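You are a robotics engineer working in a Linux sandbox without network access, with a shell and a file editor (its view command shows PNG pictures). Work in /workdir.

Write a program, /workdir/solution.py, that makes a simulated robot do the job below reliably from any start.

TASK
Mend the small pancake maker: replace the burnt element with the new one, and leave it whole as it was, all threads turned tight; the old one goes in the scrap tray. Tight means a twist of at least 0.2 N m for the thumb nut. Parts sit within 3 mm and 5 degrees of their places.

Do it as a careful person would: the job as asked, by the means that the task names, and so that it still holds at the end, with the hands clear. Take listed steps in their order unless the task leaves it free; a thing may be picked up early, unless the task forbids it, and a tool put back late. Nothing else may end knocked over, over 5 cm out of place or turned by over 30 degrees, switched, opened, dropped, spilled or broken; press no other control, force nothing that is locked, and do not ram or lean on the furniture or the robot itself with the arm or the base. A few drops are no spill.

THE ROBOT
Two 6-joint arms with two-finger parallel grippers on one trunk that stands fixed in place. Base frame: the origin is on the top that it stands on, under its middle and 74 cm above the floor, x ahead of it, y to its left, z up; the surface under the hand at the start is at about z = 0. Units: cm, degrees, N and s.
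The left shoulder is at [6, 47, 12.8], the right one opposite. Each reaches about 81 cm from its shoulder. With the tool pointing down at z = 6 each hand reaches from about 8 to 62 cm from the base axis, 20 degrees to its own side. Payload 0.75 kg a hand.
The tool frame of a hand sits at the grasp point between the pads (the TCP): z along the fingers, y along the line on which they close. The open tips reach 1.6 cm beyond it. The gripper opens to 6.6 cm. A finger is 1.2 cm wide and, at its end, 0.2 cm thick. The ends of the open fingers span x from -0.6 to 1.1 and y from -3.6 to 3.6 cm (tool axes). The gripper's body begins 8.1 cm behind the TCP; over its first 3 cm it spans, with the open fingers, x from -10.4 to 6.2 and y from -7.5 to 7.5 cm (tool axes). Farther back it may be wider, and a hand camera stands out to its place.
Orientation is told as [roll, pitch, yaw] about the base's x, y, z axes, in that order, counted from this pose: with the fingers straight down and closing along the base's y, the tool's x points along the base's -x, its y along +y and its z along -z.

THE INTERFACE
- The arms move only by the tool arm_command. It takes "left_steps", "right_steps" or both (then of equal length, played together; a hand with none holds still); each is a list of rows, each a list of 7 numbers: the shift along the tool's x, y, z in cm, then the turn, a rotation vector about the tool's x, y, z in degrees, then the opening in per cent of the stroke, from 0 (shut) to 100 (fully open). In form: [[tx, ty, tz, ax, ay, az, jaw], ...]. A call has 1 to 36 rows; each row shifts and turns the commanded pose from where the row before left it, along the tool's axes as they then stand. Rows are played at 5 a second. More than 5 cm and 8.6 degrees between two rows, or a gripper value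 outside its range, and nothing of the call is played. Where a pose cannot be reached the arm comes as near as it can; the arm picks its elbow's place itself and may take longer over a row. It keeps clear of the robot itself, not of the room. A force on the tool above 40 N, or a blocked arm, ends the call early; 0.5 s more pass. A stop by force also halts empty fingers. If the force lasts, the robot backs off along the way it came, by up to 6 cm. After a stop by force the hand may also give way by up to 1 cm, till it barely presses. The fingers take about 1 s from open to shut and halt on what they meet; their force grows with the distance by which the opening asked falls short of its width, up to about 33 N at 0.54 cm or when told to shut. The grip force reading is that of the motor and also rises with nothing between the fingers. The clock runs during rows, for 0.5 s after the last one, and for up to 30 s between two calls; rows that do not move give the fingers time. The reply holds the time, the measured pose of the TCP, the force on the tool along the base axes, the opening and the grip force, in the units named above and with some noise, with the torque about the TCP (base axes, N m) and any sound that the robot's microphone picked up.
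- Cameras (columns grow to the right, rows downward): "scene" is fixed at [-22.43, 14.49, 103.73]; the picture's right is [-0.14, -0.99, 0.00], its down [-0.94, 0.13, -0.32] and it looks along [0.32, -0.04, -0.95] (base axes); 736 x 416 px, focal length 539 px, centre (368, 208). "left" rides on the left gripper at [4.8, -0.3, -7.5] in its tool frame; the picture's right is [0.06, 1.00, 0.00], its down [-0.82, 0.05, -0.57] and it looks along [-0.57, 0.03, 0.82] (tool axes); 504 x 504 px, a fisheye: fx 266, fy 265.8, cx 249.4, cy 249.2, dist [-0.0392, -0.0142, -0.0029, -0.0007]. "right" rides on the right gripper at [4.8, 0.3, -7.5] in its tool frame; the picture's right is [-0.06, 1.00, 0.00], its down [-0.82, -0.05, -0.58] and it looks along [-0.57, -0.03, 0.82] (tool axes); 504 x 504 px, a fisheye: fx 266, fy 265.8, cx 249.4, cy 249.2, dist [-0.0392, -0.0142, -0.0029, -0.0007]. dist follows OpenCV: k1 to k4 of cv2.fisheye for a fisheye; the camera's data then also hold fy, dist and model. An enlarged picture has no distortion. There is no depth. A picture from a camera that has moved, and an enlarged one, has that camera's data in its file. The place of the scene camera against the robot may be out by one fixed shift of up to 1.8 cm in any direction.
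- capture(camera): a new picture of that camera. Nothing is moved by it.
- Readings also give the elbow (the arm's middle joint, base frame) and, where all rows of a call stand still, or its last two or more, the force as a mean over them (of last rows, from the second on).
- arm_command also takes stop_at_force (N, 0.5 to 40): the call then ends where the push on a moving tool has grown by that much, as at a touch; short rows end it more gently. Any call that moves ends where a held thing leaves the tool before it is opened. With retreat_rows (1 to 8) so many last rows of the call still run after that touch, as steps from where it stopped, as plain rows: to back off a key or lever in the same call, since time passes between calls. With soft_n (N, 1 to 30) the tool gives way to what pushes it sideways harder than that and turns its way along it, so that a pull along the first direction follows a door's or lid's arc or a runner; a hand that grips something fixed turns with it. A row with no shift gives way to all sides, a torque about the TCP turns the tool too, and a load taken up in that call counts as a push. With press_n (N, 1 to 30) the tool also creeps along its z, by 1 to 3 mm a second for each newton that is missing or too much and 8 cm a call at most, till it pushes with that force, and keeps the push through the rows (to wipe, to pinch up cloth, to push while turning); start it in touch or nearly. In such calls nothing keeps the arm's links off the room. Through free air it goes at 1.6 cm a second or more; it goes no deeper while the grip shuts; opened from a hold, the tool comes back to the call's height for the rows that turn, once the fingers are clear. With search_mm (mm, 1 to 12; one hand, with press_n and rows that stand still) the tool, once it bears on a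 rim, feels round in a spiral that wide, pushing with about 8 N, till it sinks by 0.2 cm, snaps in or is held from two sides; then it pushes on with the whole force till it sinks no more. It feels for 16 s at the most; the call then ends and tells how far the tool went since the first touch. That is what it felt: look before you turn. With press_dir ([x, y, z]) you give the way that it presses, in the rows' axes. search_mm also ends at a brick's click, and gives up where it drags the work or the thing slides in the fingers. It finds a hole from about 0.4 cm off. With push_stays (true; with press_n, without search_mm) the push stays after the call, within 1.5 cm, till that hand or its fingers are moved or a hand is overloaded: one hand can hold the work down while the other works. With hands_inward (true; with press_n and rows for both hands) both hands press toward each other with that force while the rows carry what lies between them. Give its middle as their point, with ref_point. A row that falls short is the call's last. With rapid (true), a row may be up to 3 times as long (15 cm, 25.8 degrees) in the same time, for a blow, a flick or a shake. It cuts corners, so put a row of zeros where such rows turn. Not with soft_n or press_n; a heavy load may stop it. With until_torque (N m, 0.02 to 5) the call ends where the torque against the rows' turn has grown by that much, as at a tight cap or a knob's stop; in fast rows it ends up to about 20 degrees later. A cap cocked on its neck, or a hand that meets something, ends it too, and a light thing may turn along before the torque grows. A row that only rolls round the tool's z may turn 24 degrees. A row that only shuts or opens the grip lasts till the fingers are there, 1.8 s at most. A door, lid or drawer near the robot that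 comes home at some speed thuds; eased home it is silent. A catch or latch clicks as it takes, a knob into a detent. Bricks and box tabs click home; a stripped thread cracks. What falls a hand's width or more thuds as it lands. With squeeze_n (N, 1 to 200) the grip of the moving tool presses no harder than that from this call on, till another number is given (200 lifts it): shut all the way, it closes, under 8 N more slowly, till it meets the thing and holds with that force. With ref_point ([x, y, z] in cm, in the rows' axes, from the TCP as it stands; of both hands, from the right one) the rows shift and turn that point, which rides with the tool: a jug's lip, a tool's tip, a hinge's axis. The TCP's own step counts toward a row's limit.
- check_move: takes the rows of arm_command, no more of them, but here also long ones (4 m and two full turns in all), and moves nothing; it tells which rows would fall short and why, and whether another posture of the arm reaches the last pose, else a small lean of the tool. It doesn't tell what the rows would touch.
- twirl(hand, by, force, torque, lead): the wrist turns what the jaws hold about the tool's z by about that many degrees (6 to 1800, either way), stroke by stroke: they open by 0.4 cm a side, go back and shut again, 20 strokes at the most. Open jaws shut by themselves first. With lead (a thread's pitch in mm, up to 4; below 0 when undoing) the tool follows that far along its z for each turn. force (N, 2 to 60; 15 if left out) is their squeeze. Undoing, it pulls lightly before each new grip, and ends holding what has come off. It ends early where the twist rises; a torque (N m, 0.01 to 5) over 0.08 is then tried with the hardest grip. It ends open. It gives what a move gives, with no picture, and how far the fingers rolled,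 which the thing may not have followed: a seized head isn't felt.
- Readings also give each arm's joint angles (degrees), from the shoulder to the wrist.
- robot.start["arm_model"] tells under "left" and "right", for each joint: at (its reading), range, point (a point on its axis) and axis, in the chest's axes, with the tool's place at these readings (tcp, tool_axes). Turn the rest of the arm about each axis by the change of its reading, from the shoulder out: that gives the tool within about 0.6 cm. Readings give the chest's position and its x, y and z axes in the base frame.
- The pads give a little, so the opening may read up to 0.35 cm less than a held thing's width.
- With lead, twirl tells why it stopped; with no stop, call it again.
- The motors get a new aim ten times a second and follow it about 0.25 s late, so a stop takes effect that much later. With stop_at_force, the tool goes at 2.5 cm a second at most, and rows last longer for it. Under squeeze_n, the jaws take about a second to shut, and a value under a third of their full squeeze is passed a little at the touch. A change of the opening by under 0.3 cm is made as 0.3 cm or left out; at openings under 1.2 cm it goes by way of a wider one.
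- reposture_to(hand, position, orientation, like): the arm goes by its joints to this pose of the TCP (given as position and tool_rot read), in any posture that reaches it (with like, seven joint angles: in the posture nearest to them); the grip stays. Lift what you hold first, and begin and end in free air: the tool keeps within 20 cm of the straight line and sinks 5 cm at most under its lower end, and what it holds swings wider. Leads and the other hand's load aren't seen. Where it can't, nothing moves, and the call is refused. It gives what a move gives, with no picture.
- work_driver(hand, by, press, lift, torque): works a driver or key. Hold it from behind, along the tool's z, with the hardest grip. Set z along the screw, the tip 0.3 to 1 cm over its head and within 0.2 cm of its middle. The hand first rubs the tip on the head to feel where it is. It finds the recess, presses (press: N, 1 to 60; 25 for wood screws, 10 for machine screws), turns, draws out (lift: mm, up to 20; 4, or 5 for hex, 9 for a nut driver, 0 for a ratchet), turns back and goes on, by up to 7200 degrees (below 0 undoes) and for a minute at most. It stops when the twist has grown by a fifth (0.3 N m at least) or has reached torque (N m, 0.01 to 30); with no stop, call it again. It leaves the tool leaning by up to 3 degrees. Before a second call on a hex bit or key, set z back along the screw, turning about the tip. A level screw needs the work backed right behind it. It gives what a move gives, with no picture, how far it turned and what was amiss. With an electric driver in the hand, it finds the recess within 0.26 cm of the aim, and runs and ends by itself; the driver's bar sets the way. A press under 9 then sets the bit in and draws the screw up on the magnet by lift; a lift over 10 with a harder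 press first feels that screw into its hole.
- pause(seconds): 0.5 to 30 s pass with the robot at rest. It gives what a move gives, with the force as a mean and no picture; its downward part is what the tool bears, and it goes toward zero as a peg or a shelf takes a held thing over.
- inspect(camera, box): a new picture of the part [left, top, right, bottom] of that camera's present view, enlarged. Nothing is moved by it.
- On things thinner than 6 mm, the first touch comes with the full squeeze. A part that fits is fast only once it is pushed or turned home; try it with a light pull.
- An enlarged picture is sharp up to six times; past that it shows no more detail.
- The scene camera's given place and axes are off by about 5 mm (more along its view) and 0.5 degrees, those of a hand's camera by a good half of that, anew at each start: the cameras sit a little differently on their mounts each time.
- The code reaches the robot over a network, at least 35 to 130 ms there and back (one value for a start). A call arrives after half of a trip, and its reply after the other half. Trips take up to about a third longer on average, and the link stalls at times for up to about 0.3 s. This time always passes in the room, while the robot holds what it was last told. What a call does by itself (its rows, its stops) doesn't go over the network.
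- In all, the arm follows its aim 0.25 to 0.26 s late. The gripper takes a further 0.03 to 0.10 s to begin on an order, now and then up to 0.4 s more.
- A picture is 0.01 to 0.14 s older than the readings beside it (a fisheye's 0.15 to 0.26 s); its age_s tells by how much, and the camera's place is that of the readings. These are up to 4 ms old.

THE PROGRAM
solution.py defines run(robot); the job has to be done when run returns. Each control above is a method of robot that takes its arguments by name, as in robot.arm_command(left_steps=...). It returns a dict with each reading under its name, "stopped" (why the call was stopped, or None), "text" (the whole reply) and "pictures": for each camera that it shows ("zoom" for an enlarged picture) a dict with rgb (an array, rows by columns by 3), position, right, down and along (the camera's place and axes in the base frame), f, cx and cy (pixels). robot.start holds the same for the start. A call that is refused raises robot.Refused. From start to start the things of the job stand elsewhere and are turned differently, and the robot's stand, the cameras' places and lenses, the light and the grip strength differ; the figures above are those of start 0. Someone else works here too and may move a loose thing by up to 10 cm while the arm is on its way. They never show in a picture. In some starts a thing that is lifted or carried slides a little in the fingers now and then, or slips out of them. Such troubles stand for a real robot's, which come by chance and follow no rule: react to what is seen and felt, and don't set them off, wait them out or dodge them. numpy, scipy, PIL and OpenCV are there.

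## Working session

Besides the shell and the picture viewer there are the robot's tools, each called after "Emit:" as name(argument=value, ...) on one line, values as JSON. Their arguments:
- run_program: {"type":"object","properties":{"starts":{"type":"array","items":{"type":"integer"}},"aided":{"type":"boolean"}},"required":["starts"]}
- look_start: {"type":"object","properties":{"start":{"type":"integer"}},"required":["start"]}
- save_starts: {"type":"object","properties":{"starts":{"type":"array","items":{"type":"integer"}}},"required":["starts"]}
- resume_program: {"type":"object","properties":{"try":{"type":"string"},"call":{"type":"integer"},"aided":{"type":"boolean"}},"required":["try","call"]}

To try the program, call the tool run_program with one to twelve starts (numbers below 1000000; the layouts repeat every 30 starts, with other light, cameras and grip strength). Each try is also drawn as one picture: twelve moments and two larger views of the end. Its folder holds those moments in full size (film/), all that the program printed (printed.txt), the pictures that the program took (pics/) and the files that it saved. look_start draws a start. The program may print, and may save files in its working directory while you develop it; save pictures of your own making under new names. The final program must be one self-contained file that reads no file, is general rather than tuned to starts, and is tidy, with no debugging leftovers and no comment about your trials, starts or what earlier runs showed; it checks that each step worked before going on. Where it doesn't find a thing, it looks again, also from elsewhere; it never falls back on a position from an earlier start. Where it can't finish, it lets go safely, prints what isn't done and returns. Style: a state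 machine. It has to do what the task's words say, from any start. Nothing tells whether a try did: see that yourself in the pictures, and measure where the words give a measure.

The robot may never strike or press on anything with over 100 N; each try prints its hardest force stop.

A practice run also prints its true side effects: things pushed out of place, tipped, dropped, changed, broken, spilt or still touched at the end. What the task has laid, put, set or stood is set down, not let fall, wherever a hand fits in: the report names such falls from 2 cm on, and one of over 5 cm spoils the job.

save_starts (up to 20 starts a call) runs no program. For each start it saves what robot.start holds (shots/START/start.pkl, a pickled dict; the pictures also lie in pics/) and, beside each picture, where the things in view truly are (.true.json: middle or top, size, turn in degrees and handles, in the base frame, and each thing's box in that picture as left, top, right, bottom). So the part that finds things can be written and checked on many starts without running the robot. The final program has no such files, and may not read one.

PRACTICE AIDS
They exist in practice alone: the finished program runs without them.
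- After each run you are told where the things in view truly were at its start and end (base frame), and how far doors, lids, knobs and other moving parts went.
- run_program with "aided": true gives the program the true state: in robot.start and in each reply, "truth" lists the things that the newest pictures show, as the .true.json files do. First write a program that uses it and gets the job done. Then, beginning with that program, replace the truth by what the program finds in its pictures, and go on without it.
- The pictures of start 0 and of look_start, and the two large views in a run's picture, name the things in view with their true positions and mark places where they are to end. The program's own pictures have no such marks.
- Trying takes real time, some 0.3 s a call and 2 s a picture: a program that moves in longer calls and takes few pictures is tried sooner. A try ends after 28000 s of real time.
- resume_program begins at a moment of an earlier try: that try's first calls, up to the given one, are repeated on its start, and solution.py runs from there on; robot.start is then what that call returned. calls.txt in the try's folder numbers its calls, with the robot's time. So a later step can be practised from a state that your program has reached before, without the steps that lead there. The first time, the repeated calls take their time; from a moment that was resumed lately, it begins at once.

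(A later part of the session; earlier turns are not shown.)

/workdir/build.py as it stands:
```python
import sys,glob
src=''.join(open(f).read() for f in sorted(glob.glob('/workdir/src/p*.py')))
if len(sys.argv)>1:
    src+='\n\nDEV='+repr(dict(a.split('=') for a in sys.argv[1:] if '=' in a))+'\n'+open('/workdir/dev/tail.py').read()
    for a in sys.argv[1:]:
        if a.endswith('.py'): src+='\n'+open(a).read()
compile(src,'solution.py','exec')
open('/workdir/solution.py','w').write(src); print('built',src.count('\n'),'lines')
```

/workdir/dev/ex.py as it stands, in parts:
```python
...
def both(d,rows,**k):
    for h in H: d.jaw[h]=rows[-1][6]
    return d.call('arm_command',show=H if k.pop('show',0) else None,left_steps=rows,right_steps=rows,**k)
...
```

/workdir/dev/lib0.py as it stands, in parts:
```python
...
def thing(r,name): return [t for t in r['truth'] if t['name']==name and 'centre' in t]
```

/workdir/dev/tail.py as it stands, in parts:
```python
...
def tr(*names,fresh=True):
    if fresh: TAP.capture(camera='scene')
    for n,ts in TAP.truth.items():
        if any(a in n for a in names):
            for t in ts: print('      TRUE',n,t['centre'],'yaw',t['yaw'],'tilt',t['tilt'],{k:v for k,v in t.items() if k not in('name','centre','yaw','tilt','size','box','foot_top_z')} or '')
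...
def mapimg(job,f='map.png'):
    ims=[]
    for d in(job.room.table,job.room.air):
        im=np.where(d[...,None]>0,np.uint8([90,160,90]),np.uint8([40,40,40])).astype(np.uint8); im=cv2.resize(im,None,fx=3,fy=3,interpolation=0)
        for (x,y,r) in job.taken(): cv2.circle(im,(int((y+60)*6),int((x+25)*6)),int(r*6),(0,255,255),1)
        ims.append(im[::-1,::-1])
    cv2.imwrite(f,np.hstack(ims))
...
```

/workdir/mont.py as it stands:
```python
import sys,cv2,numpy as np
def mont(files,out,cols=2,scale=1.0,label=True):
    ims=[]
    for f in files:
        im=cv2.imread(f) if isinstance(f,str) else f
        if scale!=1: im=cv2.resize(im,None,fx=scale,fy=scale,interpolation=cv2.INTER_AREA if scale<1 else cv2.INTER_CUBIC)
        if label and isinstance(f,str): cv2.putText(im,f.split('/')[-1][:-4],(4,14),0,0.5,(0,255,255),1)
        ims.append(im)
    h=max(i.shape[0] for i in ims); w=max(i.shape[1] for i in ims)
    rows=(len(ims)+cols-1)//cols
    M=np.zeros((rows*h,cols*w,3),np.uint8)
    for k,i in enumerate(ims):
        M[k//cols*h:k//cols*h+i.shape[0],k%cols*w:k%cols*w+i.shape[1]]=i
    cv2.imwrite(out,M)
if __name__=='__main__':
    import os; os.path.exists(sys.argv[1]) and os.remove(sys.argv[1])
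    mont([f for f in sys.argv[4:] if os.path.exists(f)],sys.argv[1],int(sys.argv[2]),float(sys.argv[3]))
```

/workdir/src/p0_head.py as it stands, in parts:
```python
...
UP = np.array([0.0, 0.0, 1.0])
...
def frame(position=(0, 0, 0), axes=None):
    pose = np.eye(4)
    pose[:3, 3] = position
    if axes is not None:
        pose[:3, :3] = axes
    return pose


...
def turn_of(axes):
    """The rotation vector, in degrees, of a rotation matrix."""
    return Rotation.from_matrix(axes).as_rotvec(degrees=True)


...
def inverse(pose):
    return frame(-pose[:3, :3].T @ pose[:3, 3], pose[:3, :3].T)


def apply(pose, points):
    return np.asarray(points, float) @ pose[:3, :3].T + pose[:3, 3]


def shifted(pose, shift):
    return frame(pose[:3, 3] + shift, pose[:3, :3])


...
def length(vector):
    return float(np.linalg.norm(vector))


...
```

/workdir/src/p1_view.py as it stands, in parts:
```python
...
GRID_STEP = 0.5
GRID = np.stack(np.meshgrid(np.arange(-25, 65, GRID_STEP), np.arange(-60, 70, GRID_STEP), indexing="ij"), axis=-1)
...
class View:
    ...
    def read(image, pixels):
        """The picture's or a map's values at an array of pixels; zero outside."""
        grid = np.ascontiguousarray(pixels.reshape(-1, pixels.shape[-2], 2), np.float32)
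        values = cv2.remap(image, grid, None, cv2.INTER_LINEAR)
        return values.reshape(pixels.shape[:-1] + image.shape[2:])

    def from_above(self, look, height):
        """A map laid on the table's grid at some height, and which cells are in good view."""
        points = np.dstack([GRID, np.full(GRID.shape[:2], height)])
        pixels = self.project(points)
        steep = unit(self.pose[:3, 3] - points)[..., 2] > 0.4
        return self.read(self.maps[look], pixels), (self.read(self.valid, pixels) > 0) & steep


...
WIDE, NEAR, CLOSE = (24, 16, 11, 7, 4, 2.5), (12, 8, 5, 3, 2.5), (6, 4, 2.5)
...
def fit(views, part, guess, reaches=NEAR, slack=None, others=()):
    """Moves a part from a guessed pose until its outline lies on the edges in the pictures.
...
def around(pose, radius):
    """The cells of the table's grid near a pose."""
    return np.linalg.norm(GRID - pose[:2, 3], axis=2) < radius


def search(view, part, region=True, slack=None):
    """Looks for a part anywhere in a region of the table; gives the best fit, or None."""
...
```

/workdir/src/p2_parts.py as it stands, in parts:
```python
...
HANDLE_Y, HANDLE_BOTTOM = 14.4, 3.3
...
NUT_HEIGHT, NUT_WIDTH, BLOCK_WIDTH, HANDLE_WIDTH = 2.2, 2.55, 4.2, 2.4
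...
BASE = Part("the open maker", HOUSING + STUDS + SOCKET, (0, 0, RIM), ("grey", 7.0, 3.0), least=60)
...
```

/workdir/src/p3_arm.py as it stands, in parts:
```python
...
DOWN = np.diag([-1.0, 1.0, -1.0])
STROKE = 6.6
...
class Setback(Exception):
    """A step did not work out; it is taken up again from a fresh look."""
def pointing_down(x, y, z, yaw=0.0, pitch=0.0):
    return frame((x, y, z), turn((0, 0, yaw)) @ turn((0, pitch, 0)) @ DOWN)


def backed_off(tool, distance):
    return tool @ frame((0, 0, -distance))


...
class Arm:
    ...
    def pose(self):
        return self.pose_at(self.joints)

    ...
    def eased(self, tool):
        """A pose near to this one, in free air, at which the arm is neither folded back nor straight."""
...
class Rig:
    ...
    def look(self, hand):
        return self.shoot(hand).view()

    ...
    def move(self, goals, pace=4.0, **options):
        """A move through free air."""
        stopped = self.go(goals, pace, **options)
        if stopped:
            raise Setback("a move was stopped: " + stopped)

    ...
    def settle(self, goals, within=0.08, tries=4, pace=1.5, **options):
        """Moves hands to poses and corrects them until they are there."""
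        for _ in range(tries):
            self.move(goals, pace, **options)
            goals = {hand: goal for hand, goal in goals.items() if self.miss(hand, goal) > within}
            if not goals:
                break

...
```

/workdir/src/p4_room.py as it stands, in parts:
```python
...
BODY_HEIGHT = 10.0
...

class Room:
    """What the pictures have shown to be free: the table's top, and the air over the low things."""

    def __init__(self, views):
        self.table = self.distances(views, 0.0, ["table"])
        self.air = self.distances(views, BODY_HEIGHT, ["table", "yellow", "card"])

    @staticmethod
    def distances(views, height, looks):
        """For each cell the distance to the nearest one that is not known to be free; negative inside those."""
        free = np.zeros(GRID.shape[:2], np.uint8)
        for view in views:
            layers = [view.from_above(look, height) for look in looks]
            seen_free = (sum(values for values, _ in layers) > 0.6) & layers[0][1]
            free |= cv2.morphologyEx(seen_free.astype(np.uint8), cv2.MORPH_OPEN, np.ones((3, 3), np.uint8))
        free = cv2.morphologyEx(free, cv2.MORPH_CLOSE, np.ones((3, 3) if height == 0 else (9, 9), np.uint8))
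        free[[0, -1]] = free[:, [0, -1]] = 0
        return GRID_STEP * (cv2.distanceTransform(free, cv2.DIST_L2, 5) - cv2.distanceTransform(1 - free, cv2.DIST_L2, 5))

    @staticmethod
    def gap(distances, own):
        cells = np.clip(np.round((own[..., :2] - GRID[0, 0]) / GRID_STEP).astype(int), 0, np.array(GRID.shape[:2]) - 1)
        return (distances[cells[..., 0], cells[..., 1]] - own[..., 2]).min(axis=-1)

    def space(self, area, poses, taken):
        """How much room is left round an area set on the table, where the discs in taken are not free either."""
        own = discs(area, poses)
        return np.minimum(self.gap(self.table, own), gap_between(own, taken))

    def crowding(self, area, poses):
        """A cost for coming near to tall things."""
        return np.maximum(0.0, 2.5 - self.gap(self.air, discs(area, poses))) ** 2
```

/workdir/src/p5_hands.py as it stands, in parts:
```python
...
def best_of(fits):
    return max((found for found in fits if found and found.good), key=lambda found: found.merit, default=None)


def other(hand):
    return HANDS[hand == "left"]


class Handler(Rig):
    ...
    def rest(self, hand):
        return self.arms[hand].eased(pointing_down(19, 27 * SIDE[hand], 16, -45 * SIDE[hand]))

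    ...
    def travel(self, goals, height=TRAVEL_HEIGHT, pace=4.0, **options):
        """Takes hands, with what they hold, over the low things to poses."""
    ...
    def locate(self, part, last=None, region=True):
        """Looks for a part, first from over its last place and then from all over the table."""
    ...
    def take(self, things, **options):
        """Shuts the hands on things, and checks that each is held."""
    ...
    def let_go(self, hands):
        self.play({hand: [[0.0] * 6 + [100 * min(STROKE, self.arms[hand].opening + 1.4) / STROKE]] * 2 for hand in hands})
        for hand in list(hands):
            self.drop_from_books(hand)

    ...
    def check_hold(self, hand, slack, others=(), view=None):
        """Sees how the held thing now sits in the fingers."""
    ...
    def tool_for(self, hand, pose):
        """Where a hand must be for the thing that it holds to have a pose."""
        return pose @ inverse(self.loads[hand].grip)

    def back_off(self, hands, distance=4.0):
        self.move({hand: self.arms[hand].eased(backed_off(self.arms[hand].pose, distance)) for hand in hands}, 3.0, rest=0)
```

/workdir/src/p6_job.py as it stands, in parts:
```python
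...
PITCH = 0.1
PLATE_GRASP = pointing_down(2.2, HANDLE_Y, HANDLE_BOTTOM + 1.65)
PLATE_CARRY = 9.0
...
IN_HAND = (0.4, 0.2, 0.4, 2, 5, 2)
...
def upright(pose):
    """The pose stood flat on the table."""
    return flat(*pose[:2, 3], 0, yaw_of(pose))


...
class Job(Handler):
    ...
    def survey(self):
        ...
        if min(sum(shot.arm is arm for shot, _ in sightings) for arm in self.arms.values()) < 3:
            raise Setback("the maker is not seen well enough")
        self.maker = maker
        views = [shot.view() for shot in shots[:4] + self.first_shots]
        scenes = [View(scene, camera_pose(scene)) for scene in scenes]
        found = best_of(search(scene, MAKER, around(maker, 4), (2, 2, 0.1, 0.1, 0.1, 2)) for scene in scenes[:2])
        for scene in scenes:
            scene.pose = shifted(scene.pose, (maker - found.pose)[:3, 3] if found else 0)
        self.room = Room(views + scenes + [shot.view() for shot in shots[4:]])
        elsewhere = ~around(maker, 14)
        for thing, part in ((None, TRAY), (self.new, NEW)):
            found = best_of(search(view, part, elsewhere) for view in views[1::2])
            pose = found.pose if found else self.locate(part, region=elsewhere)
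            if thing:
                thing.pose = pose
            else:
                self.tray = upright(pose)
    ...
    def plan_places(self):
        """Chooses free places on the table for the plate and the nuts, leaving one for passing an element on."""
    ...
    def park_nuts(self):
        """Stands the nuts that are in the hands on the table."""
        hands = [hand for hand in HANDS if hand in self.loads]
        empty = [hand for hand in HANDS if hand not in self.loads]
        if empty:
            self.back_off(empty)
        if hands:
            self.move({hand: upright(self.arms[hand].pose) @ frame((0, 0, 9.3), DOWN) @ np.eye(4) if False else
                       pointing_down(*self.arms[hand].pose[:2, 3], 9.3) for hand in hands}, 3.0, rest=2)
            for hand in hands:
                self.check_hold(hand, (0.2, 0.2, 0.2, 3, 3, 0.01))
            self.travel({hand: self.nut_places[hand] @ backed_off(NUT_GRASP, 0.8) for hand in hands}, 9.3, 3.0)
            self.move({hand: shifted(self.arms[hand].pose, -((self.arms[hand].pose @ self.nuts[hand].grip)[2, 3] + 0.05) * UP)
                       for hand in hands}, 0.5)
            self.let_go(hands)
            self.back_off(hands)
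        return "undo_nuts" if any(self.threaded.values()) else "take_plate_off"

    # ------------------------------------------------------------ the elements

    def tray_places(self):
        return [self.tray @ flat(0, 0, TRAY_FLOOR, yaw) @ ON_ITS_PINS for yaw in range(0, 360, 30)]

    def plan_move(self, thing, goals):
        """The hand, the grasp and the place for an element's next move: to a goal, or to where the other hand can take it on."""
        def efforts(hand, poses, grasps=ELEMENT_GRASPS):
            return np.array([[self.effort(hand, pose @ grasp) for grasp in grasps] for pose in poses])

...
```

Emit:
run_program(starts=[18], aided=true)

```text
start 18: the program ran to its end; ended at 118 s after 60 calls; force stops 0; side effects: none; picture: runs/014_start18/film.png
truly, at the start (base frame, cm): well plate middle [27.0, 11.0, 4.2], turned -90.0 degrees; new element middle [6.7, -22.5, 1.5], turned -59.0 degrees; thumb nut middle [27.0, 21.4, 6.0], turned -90.0 degrees; thumb nut middle [27.0, 0.6, 6.0], turned -90.0 degrees; scrap tray top [37.0, -16.5, 0.4], turned -90.0 degrees; leaflet middle [51.8, 19.7, 13.3], turned -84.0 degrees; scrap tray middle [37.0, -16.5, 1.8], turned -90.0 degrees; card insert middle [20.0, -16.0, 1.4], turned -90.0 degrees; small pancake maker middle [26.8, 11.0, 2.9], turned -90.0 degrees
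truly, at the end (base frame, cm): well plate middle [26.9, 10.9, 4.2], turned -91.0 degrees; new element middle [6.7, -22.5, 1.5], turned -59.0 degrees; thumb nut middle [31.1, 35.0, 1.1], turned -163.0 degrees; thumb nut middle [32.9, -1.1, 1.1], turned 176.0 degrees; scrap tray top [37.0, -16.5, 0.4], turned -90.0 degrees; small pancake maker middle [26.7, 10.9, 2.9], turned -91.0 degrees; scrap tray middle [37.0, -16.5, 1.8], turned -90.0 degrees; card insert middle [20.0, -16.0, 1.4], turned -90.0 degrees; leaflet middle [51.8, 19.7, 13.3], turned -84.0 degrees
2, 0.01] o2.36  
   [47 98.9] arm_command 22 {} l:[27.34, 21.35, 7.53] F[-1.3, 0.5, -1.2] M[-0.11, -0.05, 0.0] o3.72 r:[26.83, 1.02, 7.02] F[1.5, 4.1, 0.4] M[-0.06, -0.01, -0.01] o3.75  
   [48 100.1] arm_command 2 {'squeeze_n': 200} l:[27.32, 21.33, 7.53] F[-0.6, 0.2, 1.9] M[0.02, 0.04, 0.04] o2.39 r:[26.82, 0.9, 7.02] F[0.1, 1.5, -0.2] M[-0.04, 0.02, 0.01] o2.45  
   [49 102.7] arm_command 10 {} l:[27.32, 21.54, 7.59] F[-3.0, 4.7, 5.5] M[-0.03, 0.01, -0.05] o2.39 r:[26.73, 1.06, 7.06] F[0.4, 0.7, 0.1] M[0.02, -0.04, -0.02] o2.45  
   [50 104.7] arm_command 7 {'stop_at_force': 8} l:[27.29, 21.47, 8.74] F[0.1, -0.7, -1.6] M[-0.09, -0.03, 0.0] o2.39  
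   [51 107.0] arm_command 9 {'stop_at_force': 8} r:[26.87, 1.08, 8.46] F[1.0, 1.5, -1.7] M[-0.04, -0.02, 0.02] o2.45  
      TRUE well plate [26.9, 10.9, 4.2] yaw -91.0 tilt 0 
      TRUE new element [6.7, -22.5, 1.5] yaw -59.0 tilt 22 
      TRUE thumb nut [27.1, 21.1, 7.8] yaw -47.0 tilt 1 
      TRUE thumb nut [27.0, 0.4, 8.0] yaw -67.0 tilt 0 
      TRUE small pancake maker [26.7, 10.9, 2.9] yaw -91.0 tilt 0 
== park_nuts at call 52 t 107
   [53 111.1] arm_command 17 {} l:[27.26, 21.42, 8.83] F[-2.3, 0.9, 0.0] M[0.07, 0.01, -0.03] o2.39 r:[27.03, 1.03, 9.47] F[-0.3, -0.4, -1.7] M[0.06, -0.05, 0.04] o2.45  
   (54) fit NUT: [26.66 21.45  6.6   0.9   0.36 98.3 ] mid [26.68 21.44  8.  ] share 0.85 n 29
   (55) fit NUT: [26.66  0.72  7.69 -0.17 -0.3  97.43] mid [26.65  0.71  9.09] share 0.83 n 29
   [56 114.4] arm_command 12 {} l:[31.29, 35.2, 2.84] F[-0.7, -0.9, 1.7] M[0.06, 0.06, -0.02] o2.39 r:[32.9, -0.72, 3.2] F[-0.5, 1.4, 1.1] M[-0.08, 0.03, 0.01] o2.45  
   [57 115.8] arm_command 4 {} l:[31.35, 35.17, 2.14] F[-0.4, 0.1, 5.6] M[0.12, 0.06, 0.03] o2.39 r:[32.9, -0.72, 1.75] F[1.0, 0.8, 1.1] M[-0.07, 0.04, 0.02] o2.45  
   [58 117.0] arm_command 2 {} l:[31.31, 35.18, 2.08] F[0.3, 0.5, 1.9] M[0.03, 0.01, -0.04] o3.78 r:[32.89, -0.71, 1.71] F[0.0, 0.1, 3.0] M[-0.09, -0.03, 0.0] o3.84  
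   [59 118.0] arm_command 2 {} l:[31.41, 35.2, 6.19] F[0.2, -0.2, -2.0] M[-0.08, -0.05, 0.02] o3.78 r:[32.87, -0.77, 5.3] F[0.4, 0.2, -0.7] M[0.08, -0.06, 0.0] o3.88  
      TRUE well plate [26.9, 10.9, 4.2] yaw -91.0 tilt 0 
      TRUE new element [6.7, -22.5, 1.5] yaw -59.0 tilt 22 
      TRUE thumb nut [31.1, 35.0, 1.1] yaw -163.0 tilt 0 
      TRUE thumb nut [32.9, -1.1, 1.1] yaw 176.0 tilt 0 
      TRUE small pancake maker [26.7, 10.9, 2.9] yaw -91.0 tilt 0 
== take_plate_off at call 60 t 118
END call 60 t 118.0 real 212
```

```bash
cd /workdir; cut -c1-260 runs/014_start18/printed.txt; cat src/p*.py | wc -l; ls runs/014_start18/fits
```

```text
== survey at call 0 t 0
   [1 2.3] arm_command 8 {} l:[14.11, 16.96, 19.22] F[1.7, -3.4, 0.8] M[0.05, -0.01, -0.06] o6.6 r:[13.99, -17.18, 20.05] F[2.1, 3.7, 1.1] M[-0.03, -0.06, -0.02] o6.6  
   (4) search MAKER: [27.6  11.52 -0.29  1.78 -2.28 -1.19] mid [27.42 11.39  4.18] share 0.89 n 280
   (4) search MAKER: none
   [5 6.9] arm_command 8 {} l:[23.77, 24.65, 18.56] F[1.4, -1.8, 1.4] M[0.04, 0.1, -0.03] o6.6 r:[23.21, -1.18, 17.71] F[-1.3, -5.0, -2.6] M[0.1, 0.03, -0.03] o6.6  
   [9 9.4] arm_command 8 {} l:[27.77, 25.53, 11.85] F[0.9, -0.2, 2.2] M[0.03, 0.1, 0.03] o6.6 r:[27.4, -2.73, 11.95] F[0.1, 0.0, 0.6] M[-0.07, 0.0, 0.01] o6.6  
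   [13 13.0] arm_command 14 {} l:[30.86, 22.38, 12.05] F[-0.7, 0.8, 0.4] M[0.07, 0.04, -0.01] o6.6 r:[30.34, 0.56, 11.98] F[-4.3, -5.5, -1.4] M[0.06, -0.06, 0.05] o6.6  
   (16) fit OpenFingers: [ 0.31 -0.16  0.05  0.15 -0.03 -0.15] mid [ 5.11 -0.15 -7.45] share 0.78 n 273
   (16) fit OpenFingers: [ 0.26 -0.31 -0.04  0.09  0.02 -0.26] mid [ 5.05 -0.32 -7.54] share 0.90 n 318
   (16) fit MAKER: [27.89 11.67 -0.4   1.9  -2.33 -1.37] mid [27.7  11.52  4.07] share 0.88 n 291
   (16) fit MAKER: [27.6  11.52  0.    0.    0.   -1.22] mid [27.6  11.52  4.48] share 0.00 n 0 BAD
   (16) fit MAKER: [27.83 11.93 -0.87  2.32 -2.12 -1.25] mid [27.67 11.75  3.6 ] share 0.92 n 307
   (16) fit MAKER: [28.16 11.5   0.12  0.56 -2.63 -2.29] mid [27.95 11.46  4.59] share 0.92 n 284
   (16) fit MAKER: [27.35 11.67 -0.95  2.48 -1.51 -1.74] mid [27.23 11.48  3.52] share 0.91 n 303
   (16) fit MAKER: [27.8  11.5  -0.06  0.41 -2.07 -1.97] mid [27.64 11.48  4.41] share 0.90 n 305
   (16) fit MAKER: [27.22 11.84 -0.82  2.15 -1.33 -1.6 ] mid [27.11 11.67  3.65] share 0.90 n 154
   (16) fit MAKER: [27.93 11.64 -0.14  0.59 -2.3  -2.23] mid [27.75 11.6   4.34] share 0.94 n 161
   (16) fit MAKER: [26.65 11.12 -0.02 -0.12 -0.25 -0.59] mid [26.63 11.13  4.46] share 0.88 n 292
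   (16) fit MAKER: [26.71 10.92 -0.02 -0.01 -0.1  -0.11] mid [26.7  10.92  4.46] share 0.91 n 10 BAD
   (16) fit MAKER: [26.7  11.13 -0.15  0.09 -0.38 -0.74] mid [26.67 11.12  4.33] share 0.92 n 306
   (16) fit MAKER: [26.67 11.11 -0.02 -0.1  -0.41 -0.58] mid [26.64 11.11  4.46] share 0.93 n 286
   (16) fit MAKER: [26.76 11.05 -0.01  0.18 -0.12 -0.62] mid [26.75 11.04  4.47] share 0.92 n 304
   (16) fit MAKER: [26.58 11.15 -0.02 -0.05  0.2  -0.6 ] mid [26.59 11.16  4.46] share 0.91 n 308
   (16) fit MAKER: [26.57 11.18  0.12 -0.17  0.05 -0.55] mid [26.57 11.2   4.6 ] share 0.89 n 155
   (16) fit MAKER: [26.73 11.16  0.02  0.17 -0.05 -0.63] mid [26.72 11.14  4.5 ] share 0.94 n 162
   (16) search MAKER: [26.41 10.85  0.05 -0.   -0.01  0.22] mid [26.41 10.85  4.53] share 0.92 n 485
   (16) search MAKER: [26.41 10.82  0.02 -0.   -0.01  0.16] mid [26.41 10.82  4.5 ] share 0.60 n 317
   (16) search TRAY: [ 36.55 -16.78   0.15  -0.14  -0.1   -0.38] mid [ 36.55 -16.78   2.15] share 0.84 n 92
   (16) search TRAY: [ 37.21 -16.43   0.19   0.06   0.35 179.25] mid [ 37.21 -16.43   2.19] share 0.71 n 40
   (16) search TRAY: [ 36.63 -16.59   0.02   0.72  -0.13 179.35] mid [ 36.65 -16.59   2.02] share 0.98 n 120
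   (16) search NEW: [  5.35 -22.8   -1.76  -4.13  18.79  30.  ] mid [  6.39 -22.25   1.65] share 0.90 n 254
   (16) search NEW: none
   (16) search NEW: none
      TRUE well plate [27.0, 11.0, 4.2] yaw -90.0 tilt 0 
      TRUE new element [6.7, -22.5, 1.5] yaw -59.0 tilt 22 
      TRUE thumb nut [27.0, 21.4, 6.0] yaw -90.0 tilt 0 
      TRUE thumb nut [27.0, 0.6, 6.0] yaw -90.0 tilt 0 
      TRUE small pancake maker [26.8, 11.0, 2.9] yaw -90.0 tilt 0 
== plan_places at call 17 t 13
plans [(np.float64(45.5), 'left', array([ 10.05,  -1.05,  -1.36,   8.64,  20.85, -44.43])), (np.float64(158.7), 'right', array([ 37.98, -16.6 ,  -0.96, -34.22,   0.19, 176.06]))]
plate place [ 12.5   25.5   -3.3    0.     0.   -60.58] [58.96 59.03 59.03 59.04 59.08 59.08 59.09 59.1  59.1  59.1  59.11 59.13] passing [ 10.05  -1.05  -1.36   8.64  20.85 -44.43]
nut place [31. 35.  0.  0.  0.  0.] 31.98404908020743
nut place [32.5 -1.   0.   0.   0.   0. ] 1.4929870572119348
      TRUE well plate [27.0, 11.0, 4.2] yaw -90.0 tilt 0 
      TRUE new element [6.7, -22.5, 1.5] yaw -59.0 tilt 22 
      TRUE thumb nut [27.0, 21.4, 6.0] yaw -90.0 tilt 0 
      TRUE thumb nut [27.0, 0.6, 6.0] yaw -90.0 tilt 0 
      TRUE small pancake maker [26.8, 11.0, 2.9] yaw -90.0 tilt 0 
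== undo_nuts at call 18 t 13
   [19 24.6] arm_command 7 {} l:[27.33, 21.6, 10.16] F[0.3, -0.9, 1.1] M[0.06, 0.07, 0.03] o6.6 r:[26.89, 0.93, 9.74] F[-0.4, -1.4, 0.2] M[-0.08, 0.01, -0.02] o6.6  
   (20) fit MAKER: [26.68 11.22  0.08  0.03  0.01 -0.58] mid [26.68 11.21  4.56] share 0.93 n 227
   (20) fit NUT: [26.78 21.61  4.99  0.05  0.06 -0.58] mid [26.78 21.61  6.39] share 0.98 n 62
   (21) fit MAKER: [26.67 11.2   0.02  0.09 -0.08 -0.62] mid [26.67 11.19  4.5 ] share 0.87 n 207
   (21) fit NUT: [26.54  0.8   4.91  0.07 -0.02 -0.62] mid [26.54  0.8   6.31] share 0.97 n 61
   [22 28.5] arm_command 14 {} l:[27.35, 21.61, 9.12] F[1.0, -1.2, 2.0] M[0.06, 0.03, 0.0] o4.19 r:[26.85, 1.16, 9.81] F[1.9, 5.8, 0.5] M[-0.08, 0.01, -0.01] o4.19  
   [23 29.5] arm_command 2 {} l:[27.37, 21.55, 9.33] F[-0.6, 1.6, -0.3] M[-0.02, 0.05, -0.01] o4.19 r:[27.05, 1.14, 9.87] F[-1.5, -4.2, -0.6] M[0.02, 0.03, -0.01] o4.19  
   [24 30.5] arm_command 2 {} l:[27.38, 21.52, 9.27] F[2.6, -3.4, -0.8] M[0.09, 0.09, 0.04] o4.19 r:[26.91, 1.16, 9.38] F[0.3, 1.6, 1.6] M[-0.09, 0.05, 0.01] o4.19  
   [25 31.4] arm_command 2 {} l:[27.33, 21.6, 9.21] F[2.2, -2.6, -0.8] M[0.06, 0.08, -0.02] o4.19  
   [26 32.7] arm_command 3 {} l:[27.39, 21.65, 7.02] F[-0.1, -0.7, 1.1] M[0.06, 0.07, 0.02] o3.69 r:[26.89, 1.14, 7.22] F[0.2, 1.2, 1.2] M[-0.08, 0.01, 0.03] o3.69  
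   [27 33.6] arm_command 2 {} l:[27.33, 21.54, 6.97] F[-0.2, 0.6, -0.2] M[0.06, 0.03, 0.03] o3.69  
   [28 35.0] arm_command 2 {'squeeze_n': 200} l:[27.31, 21.53, 6.97] F[-3.2, 3.4, 1.1] M[-0.07, -0.01, 0.01] o2.45 r:[26.9, 1.03, 7.03] F[-1.2, -3.0, 1.3] M[0.14, -0.18, 0.0] o2.45  
   [29 39.4] arm_command 18 {} l:[27.37, 21.41, 7.01] F[0.5, 0.0, -0.6] M[0.02, 0.07, 0.02] o3.66 r:[26.91, 1.07, 7.0] F[-1.5, -2.0, 0.5] M[0.08, 0.04, 0.03] o3.66  
   [30 41.0] arm_command 2 {'squeeze_n': 200} l:[27.33, 21.44, 7.02] F[-3.5, 3.7, 0.6] M[-0.21, -0.28, 0.0] o2.33 r:[26.94, 1.11, 6.97] F[0.7, 1.6, 5.7] M[-0.09, 0.08, -0.01] o2.33  
   [31 46.1] arm_command 22 {} l:[27.34, 21.36, 7.06] F[-0.9, 1.3, 0.2] M[-0.05, 0.0, -0.02] o3.72 r:[26.84, 0.98, 6.86] F[-0.4, -1.2, 0.0] M[-0.04, 0.01, 0.01] o3.72  
   [32 47.3] arm_command 2 {'squeeze_n': 200} l:[27.33, 21.36, 7.06] F[-0.5, 0.5, 1.0] M[0.05, 0.15, 0.08] o2.48 r:[26.87, 0.95, 6.89] F[-1.7, -2.9, 0.4] M[0.1, -0.1, 0.01] o2.48  
   [33 52.5] arm_command 22 {} l:[27.32, 21.36, 7.1] F[0.0, 1.2, -1.2] M[-0.12, -0.02, -0.01] o3.69 r:[26.86, 1.03, 6.89] F[-0.7, 1.3, 0.4] M[-0.05, -0.02, 0.0] o3.66  
   [34 53.9] arm_command 2 {'squeeze_n': 200} l:[27.33, 21.39, 7.11] F[-1.2, 1.5, -0.5] M[-0.16, -0.28, -0.01] o2.29 r:[26.9, 0.99, 6.89] F[1.0, 2.6, 0.1] M[-0.01, 0.0, -0.01] o2.36  
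   [35 59.3] arm_command 22 {} l:[27.32, 21.41, 7.19] F[-0.5, 0.5, 0.3] M[-0.01, 0.02, 0.04] o3.69 r:[26.88, 1.01, 6.92] F[0.1, 1.4, 0.4] M[-0.03, 0.03, 0.01] o3.75  
   [36 60.5] arm_command 2 {'squeeze_n': 200} l:[27.32, 21.41, 7.19] F[-0.6, 0.8, 0.9] M[0.0, 0.06, 0.05] o2.48 r:[26.89, 1.0, 6.91] F[0.1, 1.1, 0.2] M[0.01, -0.04, 0.0] o2.48  
   [37 65.8] arm_command 22 {} l:[27.28, 21.37, 7.24] F[-0.5, 0.5, 0.4] M[-0.04, 0.0, -0.01] o3.69 r:[26.79, 0.94, 6.95] F[-1.1, -2.7, -0.7] M[0.05, -0.06, 0.04] o3.69  
   [38 67.0] arm_command 2 {'squeeze_n': 200} l:[27.32, 21.37, 7.24] F[-0.3, 0.2, 1.1] M[0.02, 0.04, -0.01] o2.39 r:[26.9, 1.01, 6.95] F[0.6, 1.5, -0.5] M[0.05, -0.04, -0.01] o2.36  
   [39 72.7] arm_command 22 {} l:[27.3, 21.38, 7.33] F[0.4, 1.1, -0.7] M[-0.06, 0.01, 0.01] o3.69 r:[26.86, 0.97, 6.99] F[0.5, 1.5, 0.3] M[-0.05, 0.03, -0.01] o3.72  
   [40 74.0] arm_command 2 {'squeeze_n': 200} l:[27.29, 21.37, 7.33] F[-0.2, 0.2, 0.7] M[0.0, 0.06, 0.03] o2.45 r:[26.89, 0.99, 6.98] F[-0.3, 0.5, 0.7] M[-0.01, -0.03, -0.06] o2.48  
   [41 79.3] arm_command 22 {} l:[27.28, 21.36, 7.37] F[-1.2, 2.6, -0.1] M[-0.09, -0.05, -0.01] o3.66 r:[26.81, 1.03, 6.99] F[1.5, 3.8, 0.9] M[-0.06, 0.0, 0.02] o3.69  
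   [42 80.7] arm_command 2 {'squeeze_n': 200} l:[27.3, 21.4, 7.38] F[-1.5, 2.1, -0.8] M[-0.12, -0.21, 0.0] o2.33 r:[26.86, 0.99, 7.0] F[0.7, 0.6, 0.1] M[0.06, -0.02, 0.02] o2.33  
   [43 85.8] arm_command 22 {} l:[27.32, 21.35, 7.42] F[-1.6, 2.2, 0.4] M[-0.12, -0.02, 0.05] o3.72 r:[26.84, 0.96, 7.04] F[-0.4, 0.0, 1.1] M[0.0, 0.04, 0.01] o3.72  
   [44 87.2] arm_command 2 {'squeeze_n': 200} l:[27.31, 21.35, 7.43] F[-0.4, 0.2, 0.9] M[0.01, 0.03, 0.02] o2.48 r:[26.87, 1.0, 7.04] F[1.0, 2.5, 2.0] M[-0.09, 0.06, 0.0] o2.48  
   [45 92.4] arm_command 22 {} l:[27.3, 21.4, 7.48] F[-2.4, 1.2, -0.1] M[-0.08, -0.03, 0.02] o3.66 r:[26.8, 1.03, 7.1] F[1.1, 2.5, 0.8] M[-0.05, 0.04, -0.03] o3.69  
   [46 93.6] arm_command 2 {'squeeze_n': 200} l:[27.31, 21.41, 7.48] F[0.0, 2.1, 1.1] M[-0.01, 0.04, 0.05] o2.36 r:[26.85, 0.99, 7.1] F[0.0, 0.3, -0.5] M[0.07, -0.02, 0.01] o2.36  
   [47 98.9] arm_command 22 {} l:[27.34, 21.35, 7.53] F[-1.3, 0.5, -1.2] M[-0.11, -0.05, 0.0] o3.72 r:[26.83, 1.02, 7.02] F[1.5, 4.1, 0.4] M[-0.06, -0.01, -0.01] o3.75  
   [48 100.1] arm_command 2 {'squeeze_n': 200} l:[27.32, 21.33, 7.53] F[-0.6, 0.2, 1.9] M[0.02, 0.04, 0.04] o2.39 r:[26.82, 0.9, 7.02] F[0.1, 1.5, -0.2] M[-0.04, 0.02, 0.01] o2.45  
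   [49 102.7] arm_command 10 {} l:[27.32, 21.54, 7.59] F[-3.0, 4.7, 5.5] M[-0.03, 0.01, -0.05] o2.39 r:[26.73, 1.06, 7.06] F[0.4, 0.7, 0.1] M[0.02, -0.04, -0.02] o2.45  
   [50 104.7] arm_command 7 {'stop_at_force': 8} l:[27.29, 21.47, 8.74] F[0.1, -0.7, -1.6] M[-0.09, -0.03, 0.0] o2.39  
   [51 107.0] arm_command 9 {'stop_at_force': 8} r:[26.87, 1.08, 8.46] F[1.0, 1.5, -1.7] M[-0.04, -0.02, 0.02] o2.45  
      TRUE well plate [26.9, 10.9, 4.2] yaw -91.0 tilt 0 
      TRUE new element [6.7, -22.5, 1.5] yaw -59.0 tilt 22 
      TRUE thumb nut [27.1, 21.1, 7.8] yaw -47.0 tilt 1 
      TRUE thumb nut [27.0, 0.4, 8.0] yaw -67.0 tilt 0 
      TRUE small pancake maker [26.7, 10.9, 2.9] yaw -91.0 tilt 0 
== park_nuts at call 52 t 107
   [53 111.1] arm_command 17 {} l:[27.26, 21.42, 8.83] F[-2.3, 0.9, 0.0] M[0.07, 0.01, -0.03] o2.39 r:[27.03, 1.03, 9.47] F[-0.3, -0.4, -1.7] M[0.06, -0.05, 0.04] o2.45  
   (54) fit NUT: [26.66 21.45  6.6   0.9   0.36 98.3 ] mid [26.68 21.44  8.  ] share 0.85 n 29
   (55) fit NUT: [26.66  0.72  7.69 -0.17 -0.3  97.43] mid [26.65  0.71  9.09] share 0.83 n 29
   [56 114.4] arm_command 12 {} l:[31.29, 35.2, 2.84] F[-0.7, -0.9, 1.7] M[0.06, 0.06, -0.02] o2.39 r:[32.9, -0.72, 3.2] F[-0.5, 1.4, 1.1] M[-0.08, 0.03, 0.01] o2.45  
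   [57 115.8] arm_command 4 {} l:[31.35, 35.17, 2.14] F[-0.4, 0.1, 5.6] M[0.12, 0.06, 0.03] o2.39 r:[32.9, -0.72, 1.75] F[1.0, 0.8, 1.1] M[-0.07, 0.04, 0.02] o2.45  
   [58 117.0] arm_command 2 {} l:[31.31, 35.18, 2.08] F[0.3, 0.5, 1.9] M[0.03, 0.01, -0.04] o3.78 r:[32.89, -0.71, 1.71] F[0.0, 0.1, 3.0] M[-0.09, -0.03, 0.0] o3.84  
   [59 118.0] arm_command 2 {} l:[31.41, 35.2, 6.19] F[0.2, -0.2, -2.0] M[-0.08, -0.05, 0.02] o3.78 r:[32.87, -0.77, 5.3] F[0.4, 0.2, -0.7] M[0.08, -0.06, 0.0] o3.88  
      TRUE well plate [26.9, 10.9, 4.2] yaw -91.0 tilt 0 
      TRUE new element [6.7, -22.5, 1.5] yaw -59.0 tilt 22 
      TRUE thumb nut [31.1, 35.0, 1.1] yaw -163.0 tilt 0 
      TRUE thumb nut [32.9, -1.1, 1.1] yaw 176.0 tilt 0 
      TRUE small pancake maker [26.7, 10.9, 2.9] yaw -91.0 tilt 0 
== take_plate_off at call 60 t 118
END call 60 t 118.0 real 212
1213
004_001_MAKER.jpg
016_002_OpenFingers.jpg
016_003_OpenFingers.jpg
016_004_MAKER.jpg
016_005_MAKER.jpg
016_006_MAKER.jpg
016_007_MAKER.jpg
016_008_MAKER.jpg
016_009_MAKER.jpg
016_010_MAKER.jpg
016_011_MAKER.jpg
016_012_MAKER.jpg
016_013_MAKER.jpg
016_014_MAKER.jpg
016_015_MAKER.jpg
016_016_MAKER.jpg
016_017_MAKER.jpg
016_018_MAKER.jpg
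016_019_MAKER.jpg
016_020_MAKER.jpg
016_021_MAKER.jpg
016_022_TRAY.jpg
016_023_TRAY.jpg
016_024_TRAY.jpg
016_025_NEW.jpg
020_026_MAKER.jpg
020_027_NUT.jpg
021_028_MAKER.jpg
021_029_NUT.jpg
054_030_NUT.jpg
055_031_NUT.jpg
```

View /workdir/runs/014_start18/map.png

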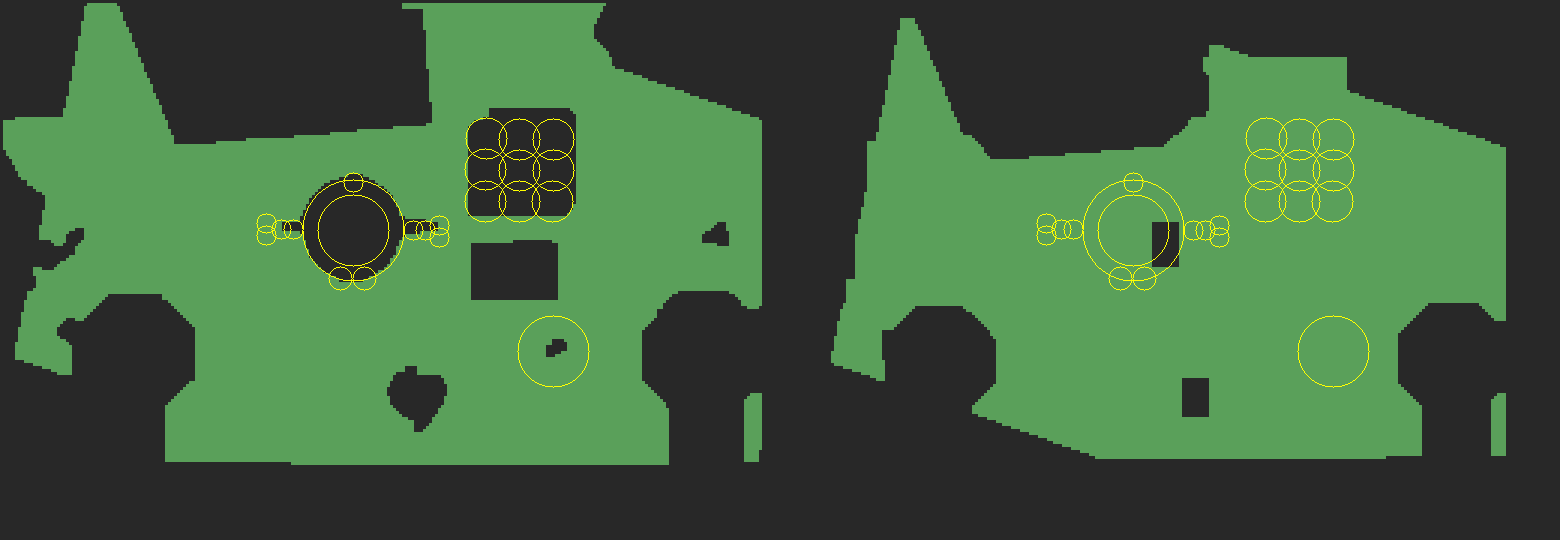

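```bash
cd /workdir; R=runs/014_start18/fits; python3 mont.py pics/m.png 3 0.6 $R/016_002* $R/020_026* $R/021_029* $R/054* $R/055* $R/016_025*
```

```text
(no output)
```

View /workdir/pics/m.png

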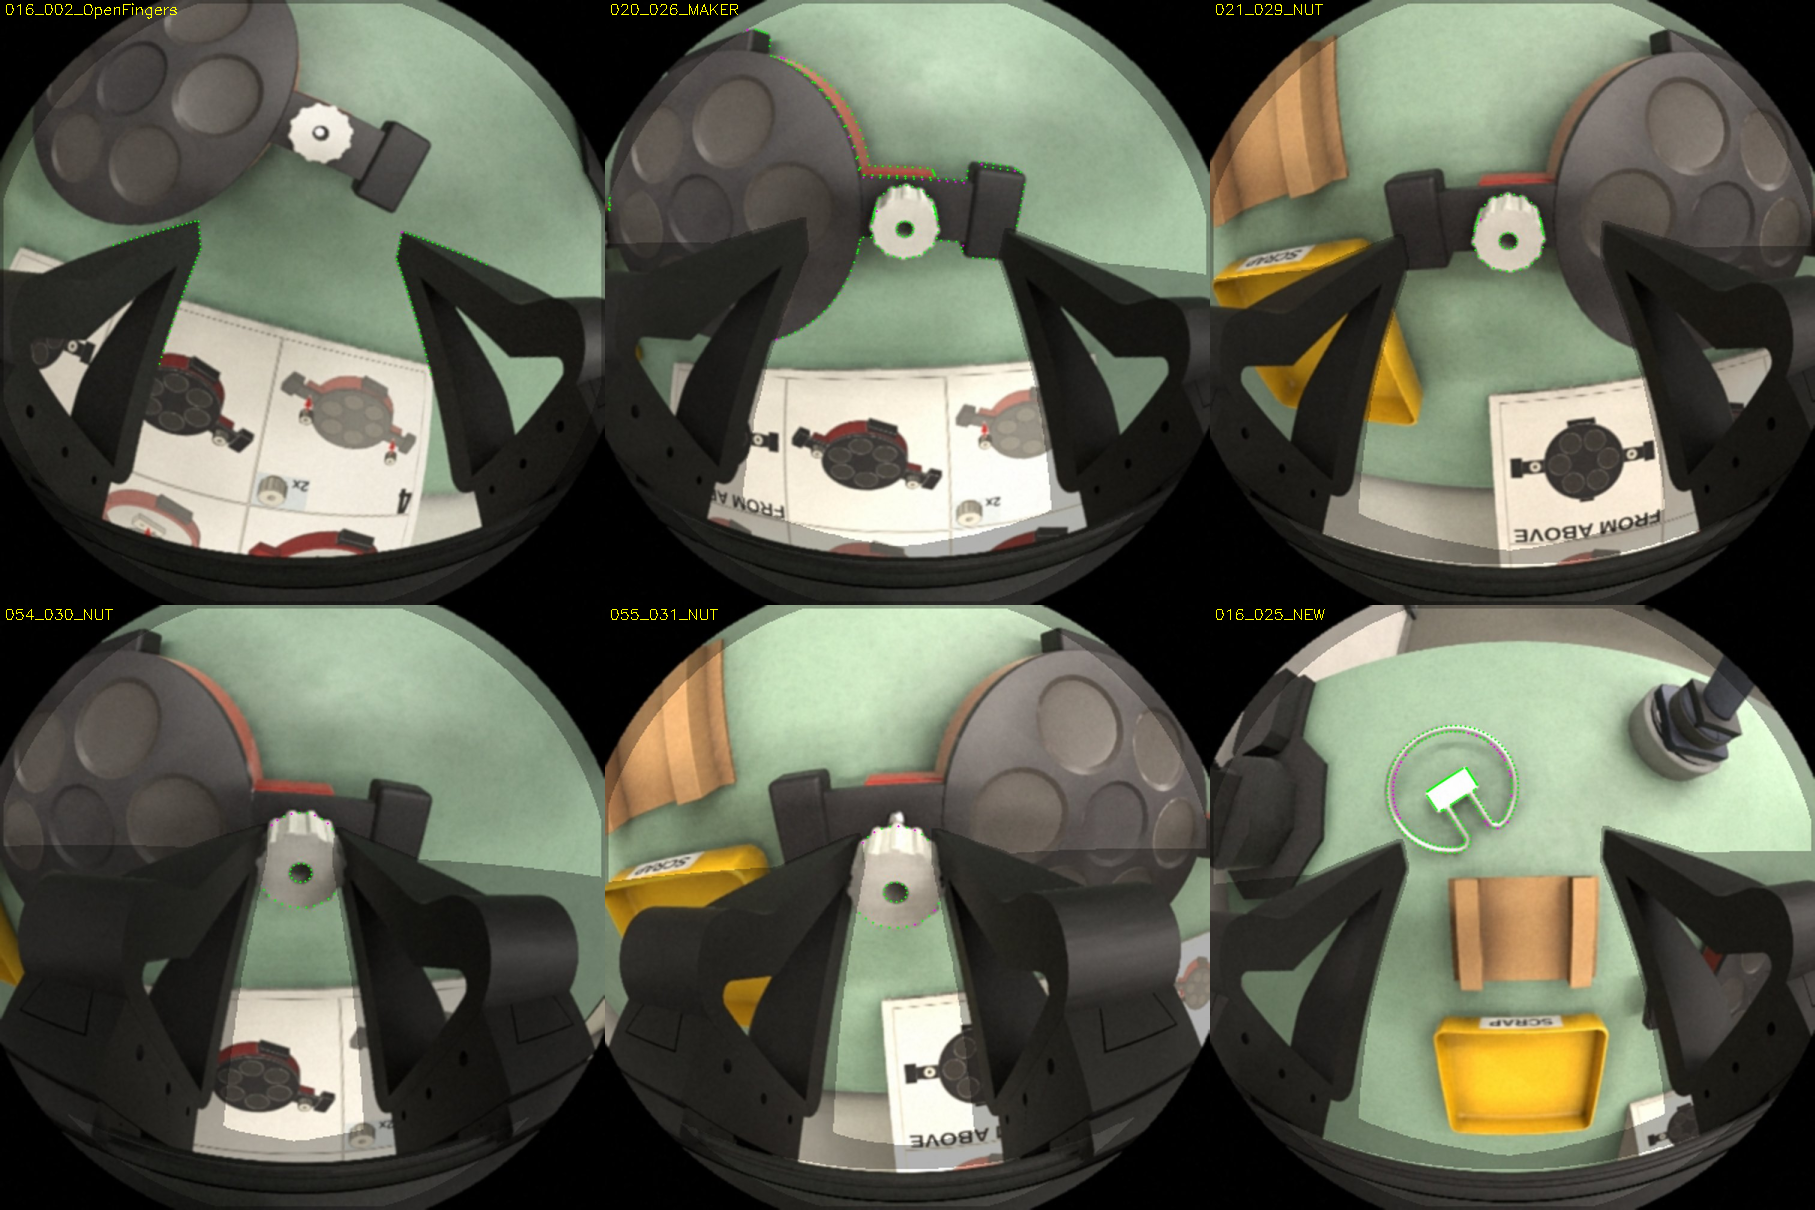

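```bash
cd /workdir; python3 - <<'E'
p='src/p4_room.py'; s=open(p).read()
a=s.index('class Room:'); b=s.index('    @staticmethod\n    def gap(')
s=s[:a]+'''class Room:
    """What the pictures have shown to be free: the table's top, and the air over the low things."""

    def __init__(self, views, low):
        table = self.seen_free(views, 0.0, ["table"])
        air = self.seen_free(views, BODY_HEIGHT, ["table", "yellow", "card"]) | table | low
        self.table, self.air = self.distances(table), self.distances(air)

    @staticmethod
    def seen_free(views, height, looks):
        free = np.zeros(GRID.shape[:2], np.uint8)
        for view in views:
            layers = [view.from_above(look, height) for look in looks]
            shown = (sum(values for values, _ in layers) > 0.6) & layers[0][1]
            free |= cv2.morphologyEx(shown.astype(np.uint8), cv2.MORPH_OPEN, np.ones((5, 5), np.uint8))
        return cv2.morphologyEx(free, cv2.MORPH_CLOSE, np.ones((3, 3), np.uint8))

    @staticmethod
    def distances(free):
        """For each cell the distance to the nearest one that is not free; negative inside those."""
        free[[0, -1]] = free[:, [0, -1]] = 0
        return GRID_STEP * (cv2.distanceTransform(free, cv2.DIST_L2, 5) - cv2.distanceTransform(1 - free, cv2.DIST_L2, 5))

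'''+s[b:]
s=s.replace("np.maximum(0.0, 2.5 - self.gap(self.air","np.maximum(0.0, 1.5 - self.gap(self.air")
open(p,'w').write(s)

p='src/p6_job.py'; s=open(p).read()
s=s.replace("self.room = Room(views + scenes + [shot.view() for shot in shots[4:]])","self.room = Room(views + scenes + [shot.view() for shot in shots[4:]], around(maker, 10.5))")
s=s.replace("PLATE_GRASP = pointing_down(2.2, HANDLE_Y, HANDLE_BOTTOM + 1.65)","PLATE_GRASP = pointing_down(2.75, HANDLE_Y, HANDLE_BOTTOM + 1.65, 0, 6)")
s=s.replace('''{hand: upright(self.arms[hand].pose) @ frame((0, 0, 9.3), DOWN) @ np.eye(4) if False else
                       pointing_down(*self.arms[hand].pose[:2, 3], 9.3) for hand in hands}''','''{hand: pointing_down(*self.arms[hand].pose[:2, 3], 9.3) for hand in hands}''')
s=s.replace('''    # ------------------------------------------------------------ the elements
''','''    # ------------------------------------------------------------ the plate

    def find_again(self, hand, thing, others=()):
        """Sees a thing from the hand that is about to take it; it is a setback if it is not about where it was."""
        view, last = self.look(hand), thing.pose
        found = fit([view], thing.part, last, NEAR, others=others)
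        if not found.good or found.share < 0.72:
            found = best_of([found, fit([view], thing.part, last, WIDE, others=others), search(view, thing.part, around(last, 14))])
        thing.pose = found.pose if found else self.locate(thing.part, last)
        change = inverse(last) @ thing.pose
        if not found or length(apply(change, thing.part.middle) - thing.part.middle) > 2.0 or length(turn_of(change[:3, :3])) > 15:
            raise Setback(thing.part.name + " is not where it was")
        return view

    def take_plate(self):
        """Takes the plate by a corner of its left handle."""
        self.travel({"left": backed_off(self.plate.pose @ PLATE_GRASP, 5.0), "right": self.rest("right")}, rest=2, opening=STROKE)
        self.find_again("left", self.plate, [(BASE, self.maker)])
        grasp = self.plate.pose @ PLATE_GRASP
        self.settle({"left": backed_off(grasp, 2.3)}, opening=HANDLE_WIDTH + 1.4)
        self.settle({"left": grasp}, pace=0.8)
        self.take({"left": self.plate}, squeeze_n=200)

    def take_plate_off(self):
        """Lifts the plate off the studs and lays it aside."""
        if self.plate.pose is None:
            self.plate.pose = self.maker
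        if not self.plate.hand:
            self.take_plate()
        arm = self.arms["left"]
        for k in range(8):
            self.move({"left": shifted(arm.pose, 0.7 * UP)}, 0.7); tr("plate", "maker")
        self.check_hold("left", (0.3, 0.2, 0.3, 5, 3, 1), [(BASE, self.maker)])
        goal = self.tool_for("left", shifted(self.plate_place, 1.2 * UP))
        self.travel({"left": goal}, arm.pose[2, 3], 2.5, rest=2)
        self.check_hold("left", (0.3, 0.2, 0.3, 2, 2, 1)); tr("plate")
        self.move({"left": shifted(self.plate_place @ PLATE_GRASP, -0.05 * UP)}, 0.5); tr("plate")
        self.let_go(["left"])
        self.back_off(["left"])
        return "scrap_old"

    # ------------------------------------------------------------ the elements

    def fetch_element(self, thing, goals):
        """Has an element in a hand, clear of where it lay; gives that hand and the place to take the element to."""
        hand, grasp, place = self.plan_move(thing, goals)
        if not thing.hand:
            arm, others = self.arms[hand], [(BASE, self.maker)]
            hover = arm.eased(backed_off(thing.pose @ grasp, 6.0))
            self.travel({hand: hover, other(hand): self.rest(other(hand))}, rest=2, opening=STROKE)
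            view = self.find_again(hand, thing, others)
            self.settle({hand: backed_off(thing.pose @ grasp, 2.8)}, 0.15, opening=BLOCK_WIDTH + 1.4, rest=2)
            found = fit([view, self.look(hand)], thing.part, thing.pose, CLOSE, others=others)
            if not found.good:
                raise Setback(thing.part.name + " is not where it was")
            thing.pose = found.pose
            self.settle({hand: thing.pose @ grasp}, pace=1.0)
            self.take({hand: thing}, squeeze_n=200)
            self.move({hand: [shifted(arm.pose, 1.6 * UP), arm.eased(shifted(arm.pose, 3.0 * UP))]}, 0.6, rest=2)
        self.check_hold(hand, IN_HAND, [(BASE, self.maker)])
        return hand, place

    def lay_element(self, hand, place):
        """Sets the element in a hand down on its pins."""
        self.travel({hand: self.tool_for(hand, shifted(place, 1.0 * UP))}, 10.0, 3.0, rest=2)
        self.check_hold(hand, IN_HAND)
        self.move({hand: self.tool_for(hand, shifted(place, -0.1 * UP))}, 0.5)
        self.let_go([hand])
        self.back_off([hand])

    def scrap_old(self):
        """Pulls the burnt element and brings it to the tray, by way of the table if one hand can't reach both."""
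        hand, place = self.fetch_element(self.old, self.tray_places())
        self.lay_element(hand, place)
        return "fit_new" if length((place - self.tray)[:2, 3]) < 3 else "scrap_old"

    def fit_new(self):
        """Brings the new element to the maker, by way of the table if one hand can't reach both."""
        hand, place = self.fetch_element(self.new, [self.maker @ self.socket_turn])
        if length((place - self.maker)[:2, 3]) < 3:
            return "plug_in"
        self.lay_element(hand, place)
        return "fit_new"
''')
open(p,'w').write(s)
E
python3 build.py stop=plug_in v=1 tr=1
```

```text
built 1405 lines
```

```bash
cd /workdir; cat > /tmp/t.py <<'E'
def dev_take_plate_off(job):
    # redo map & places from the stored state
    job.room.air=Room.distances(((job.room.air>0)|(job.room.table>0)|around(job.maker,10.5)).astype(np.uint8))
    job.plan_places(); mapimg(job)
    job.plate_place=job.plate_place
    del globals()['dev_take_plate_off']
    return 'take_plate_off'
E
python3 build.py stop=plug_in v=1 tr=1 ck=14:take_plate_off /tmp/t.py; ls runs/014_start18
```

```text
built 1413 lines
calls.txt
ck_000_survey.pkl
ck_017_plan_places.pkl
ck_018_undo_nuts.pkl
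ck_052_park_nuts.pkl
ck_060_take_plate_off.pkl
film
film.png
fits
map.png
pics
printed.txt
solution.py
```

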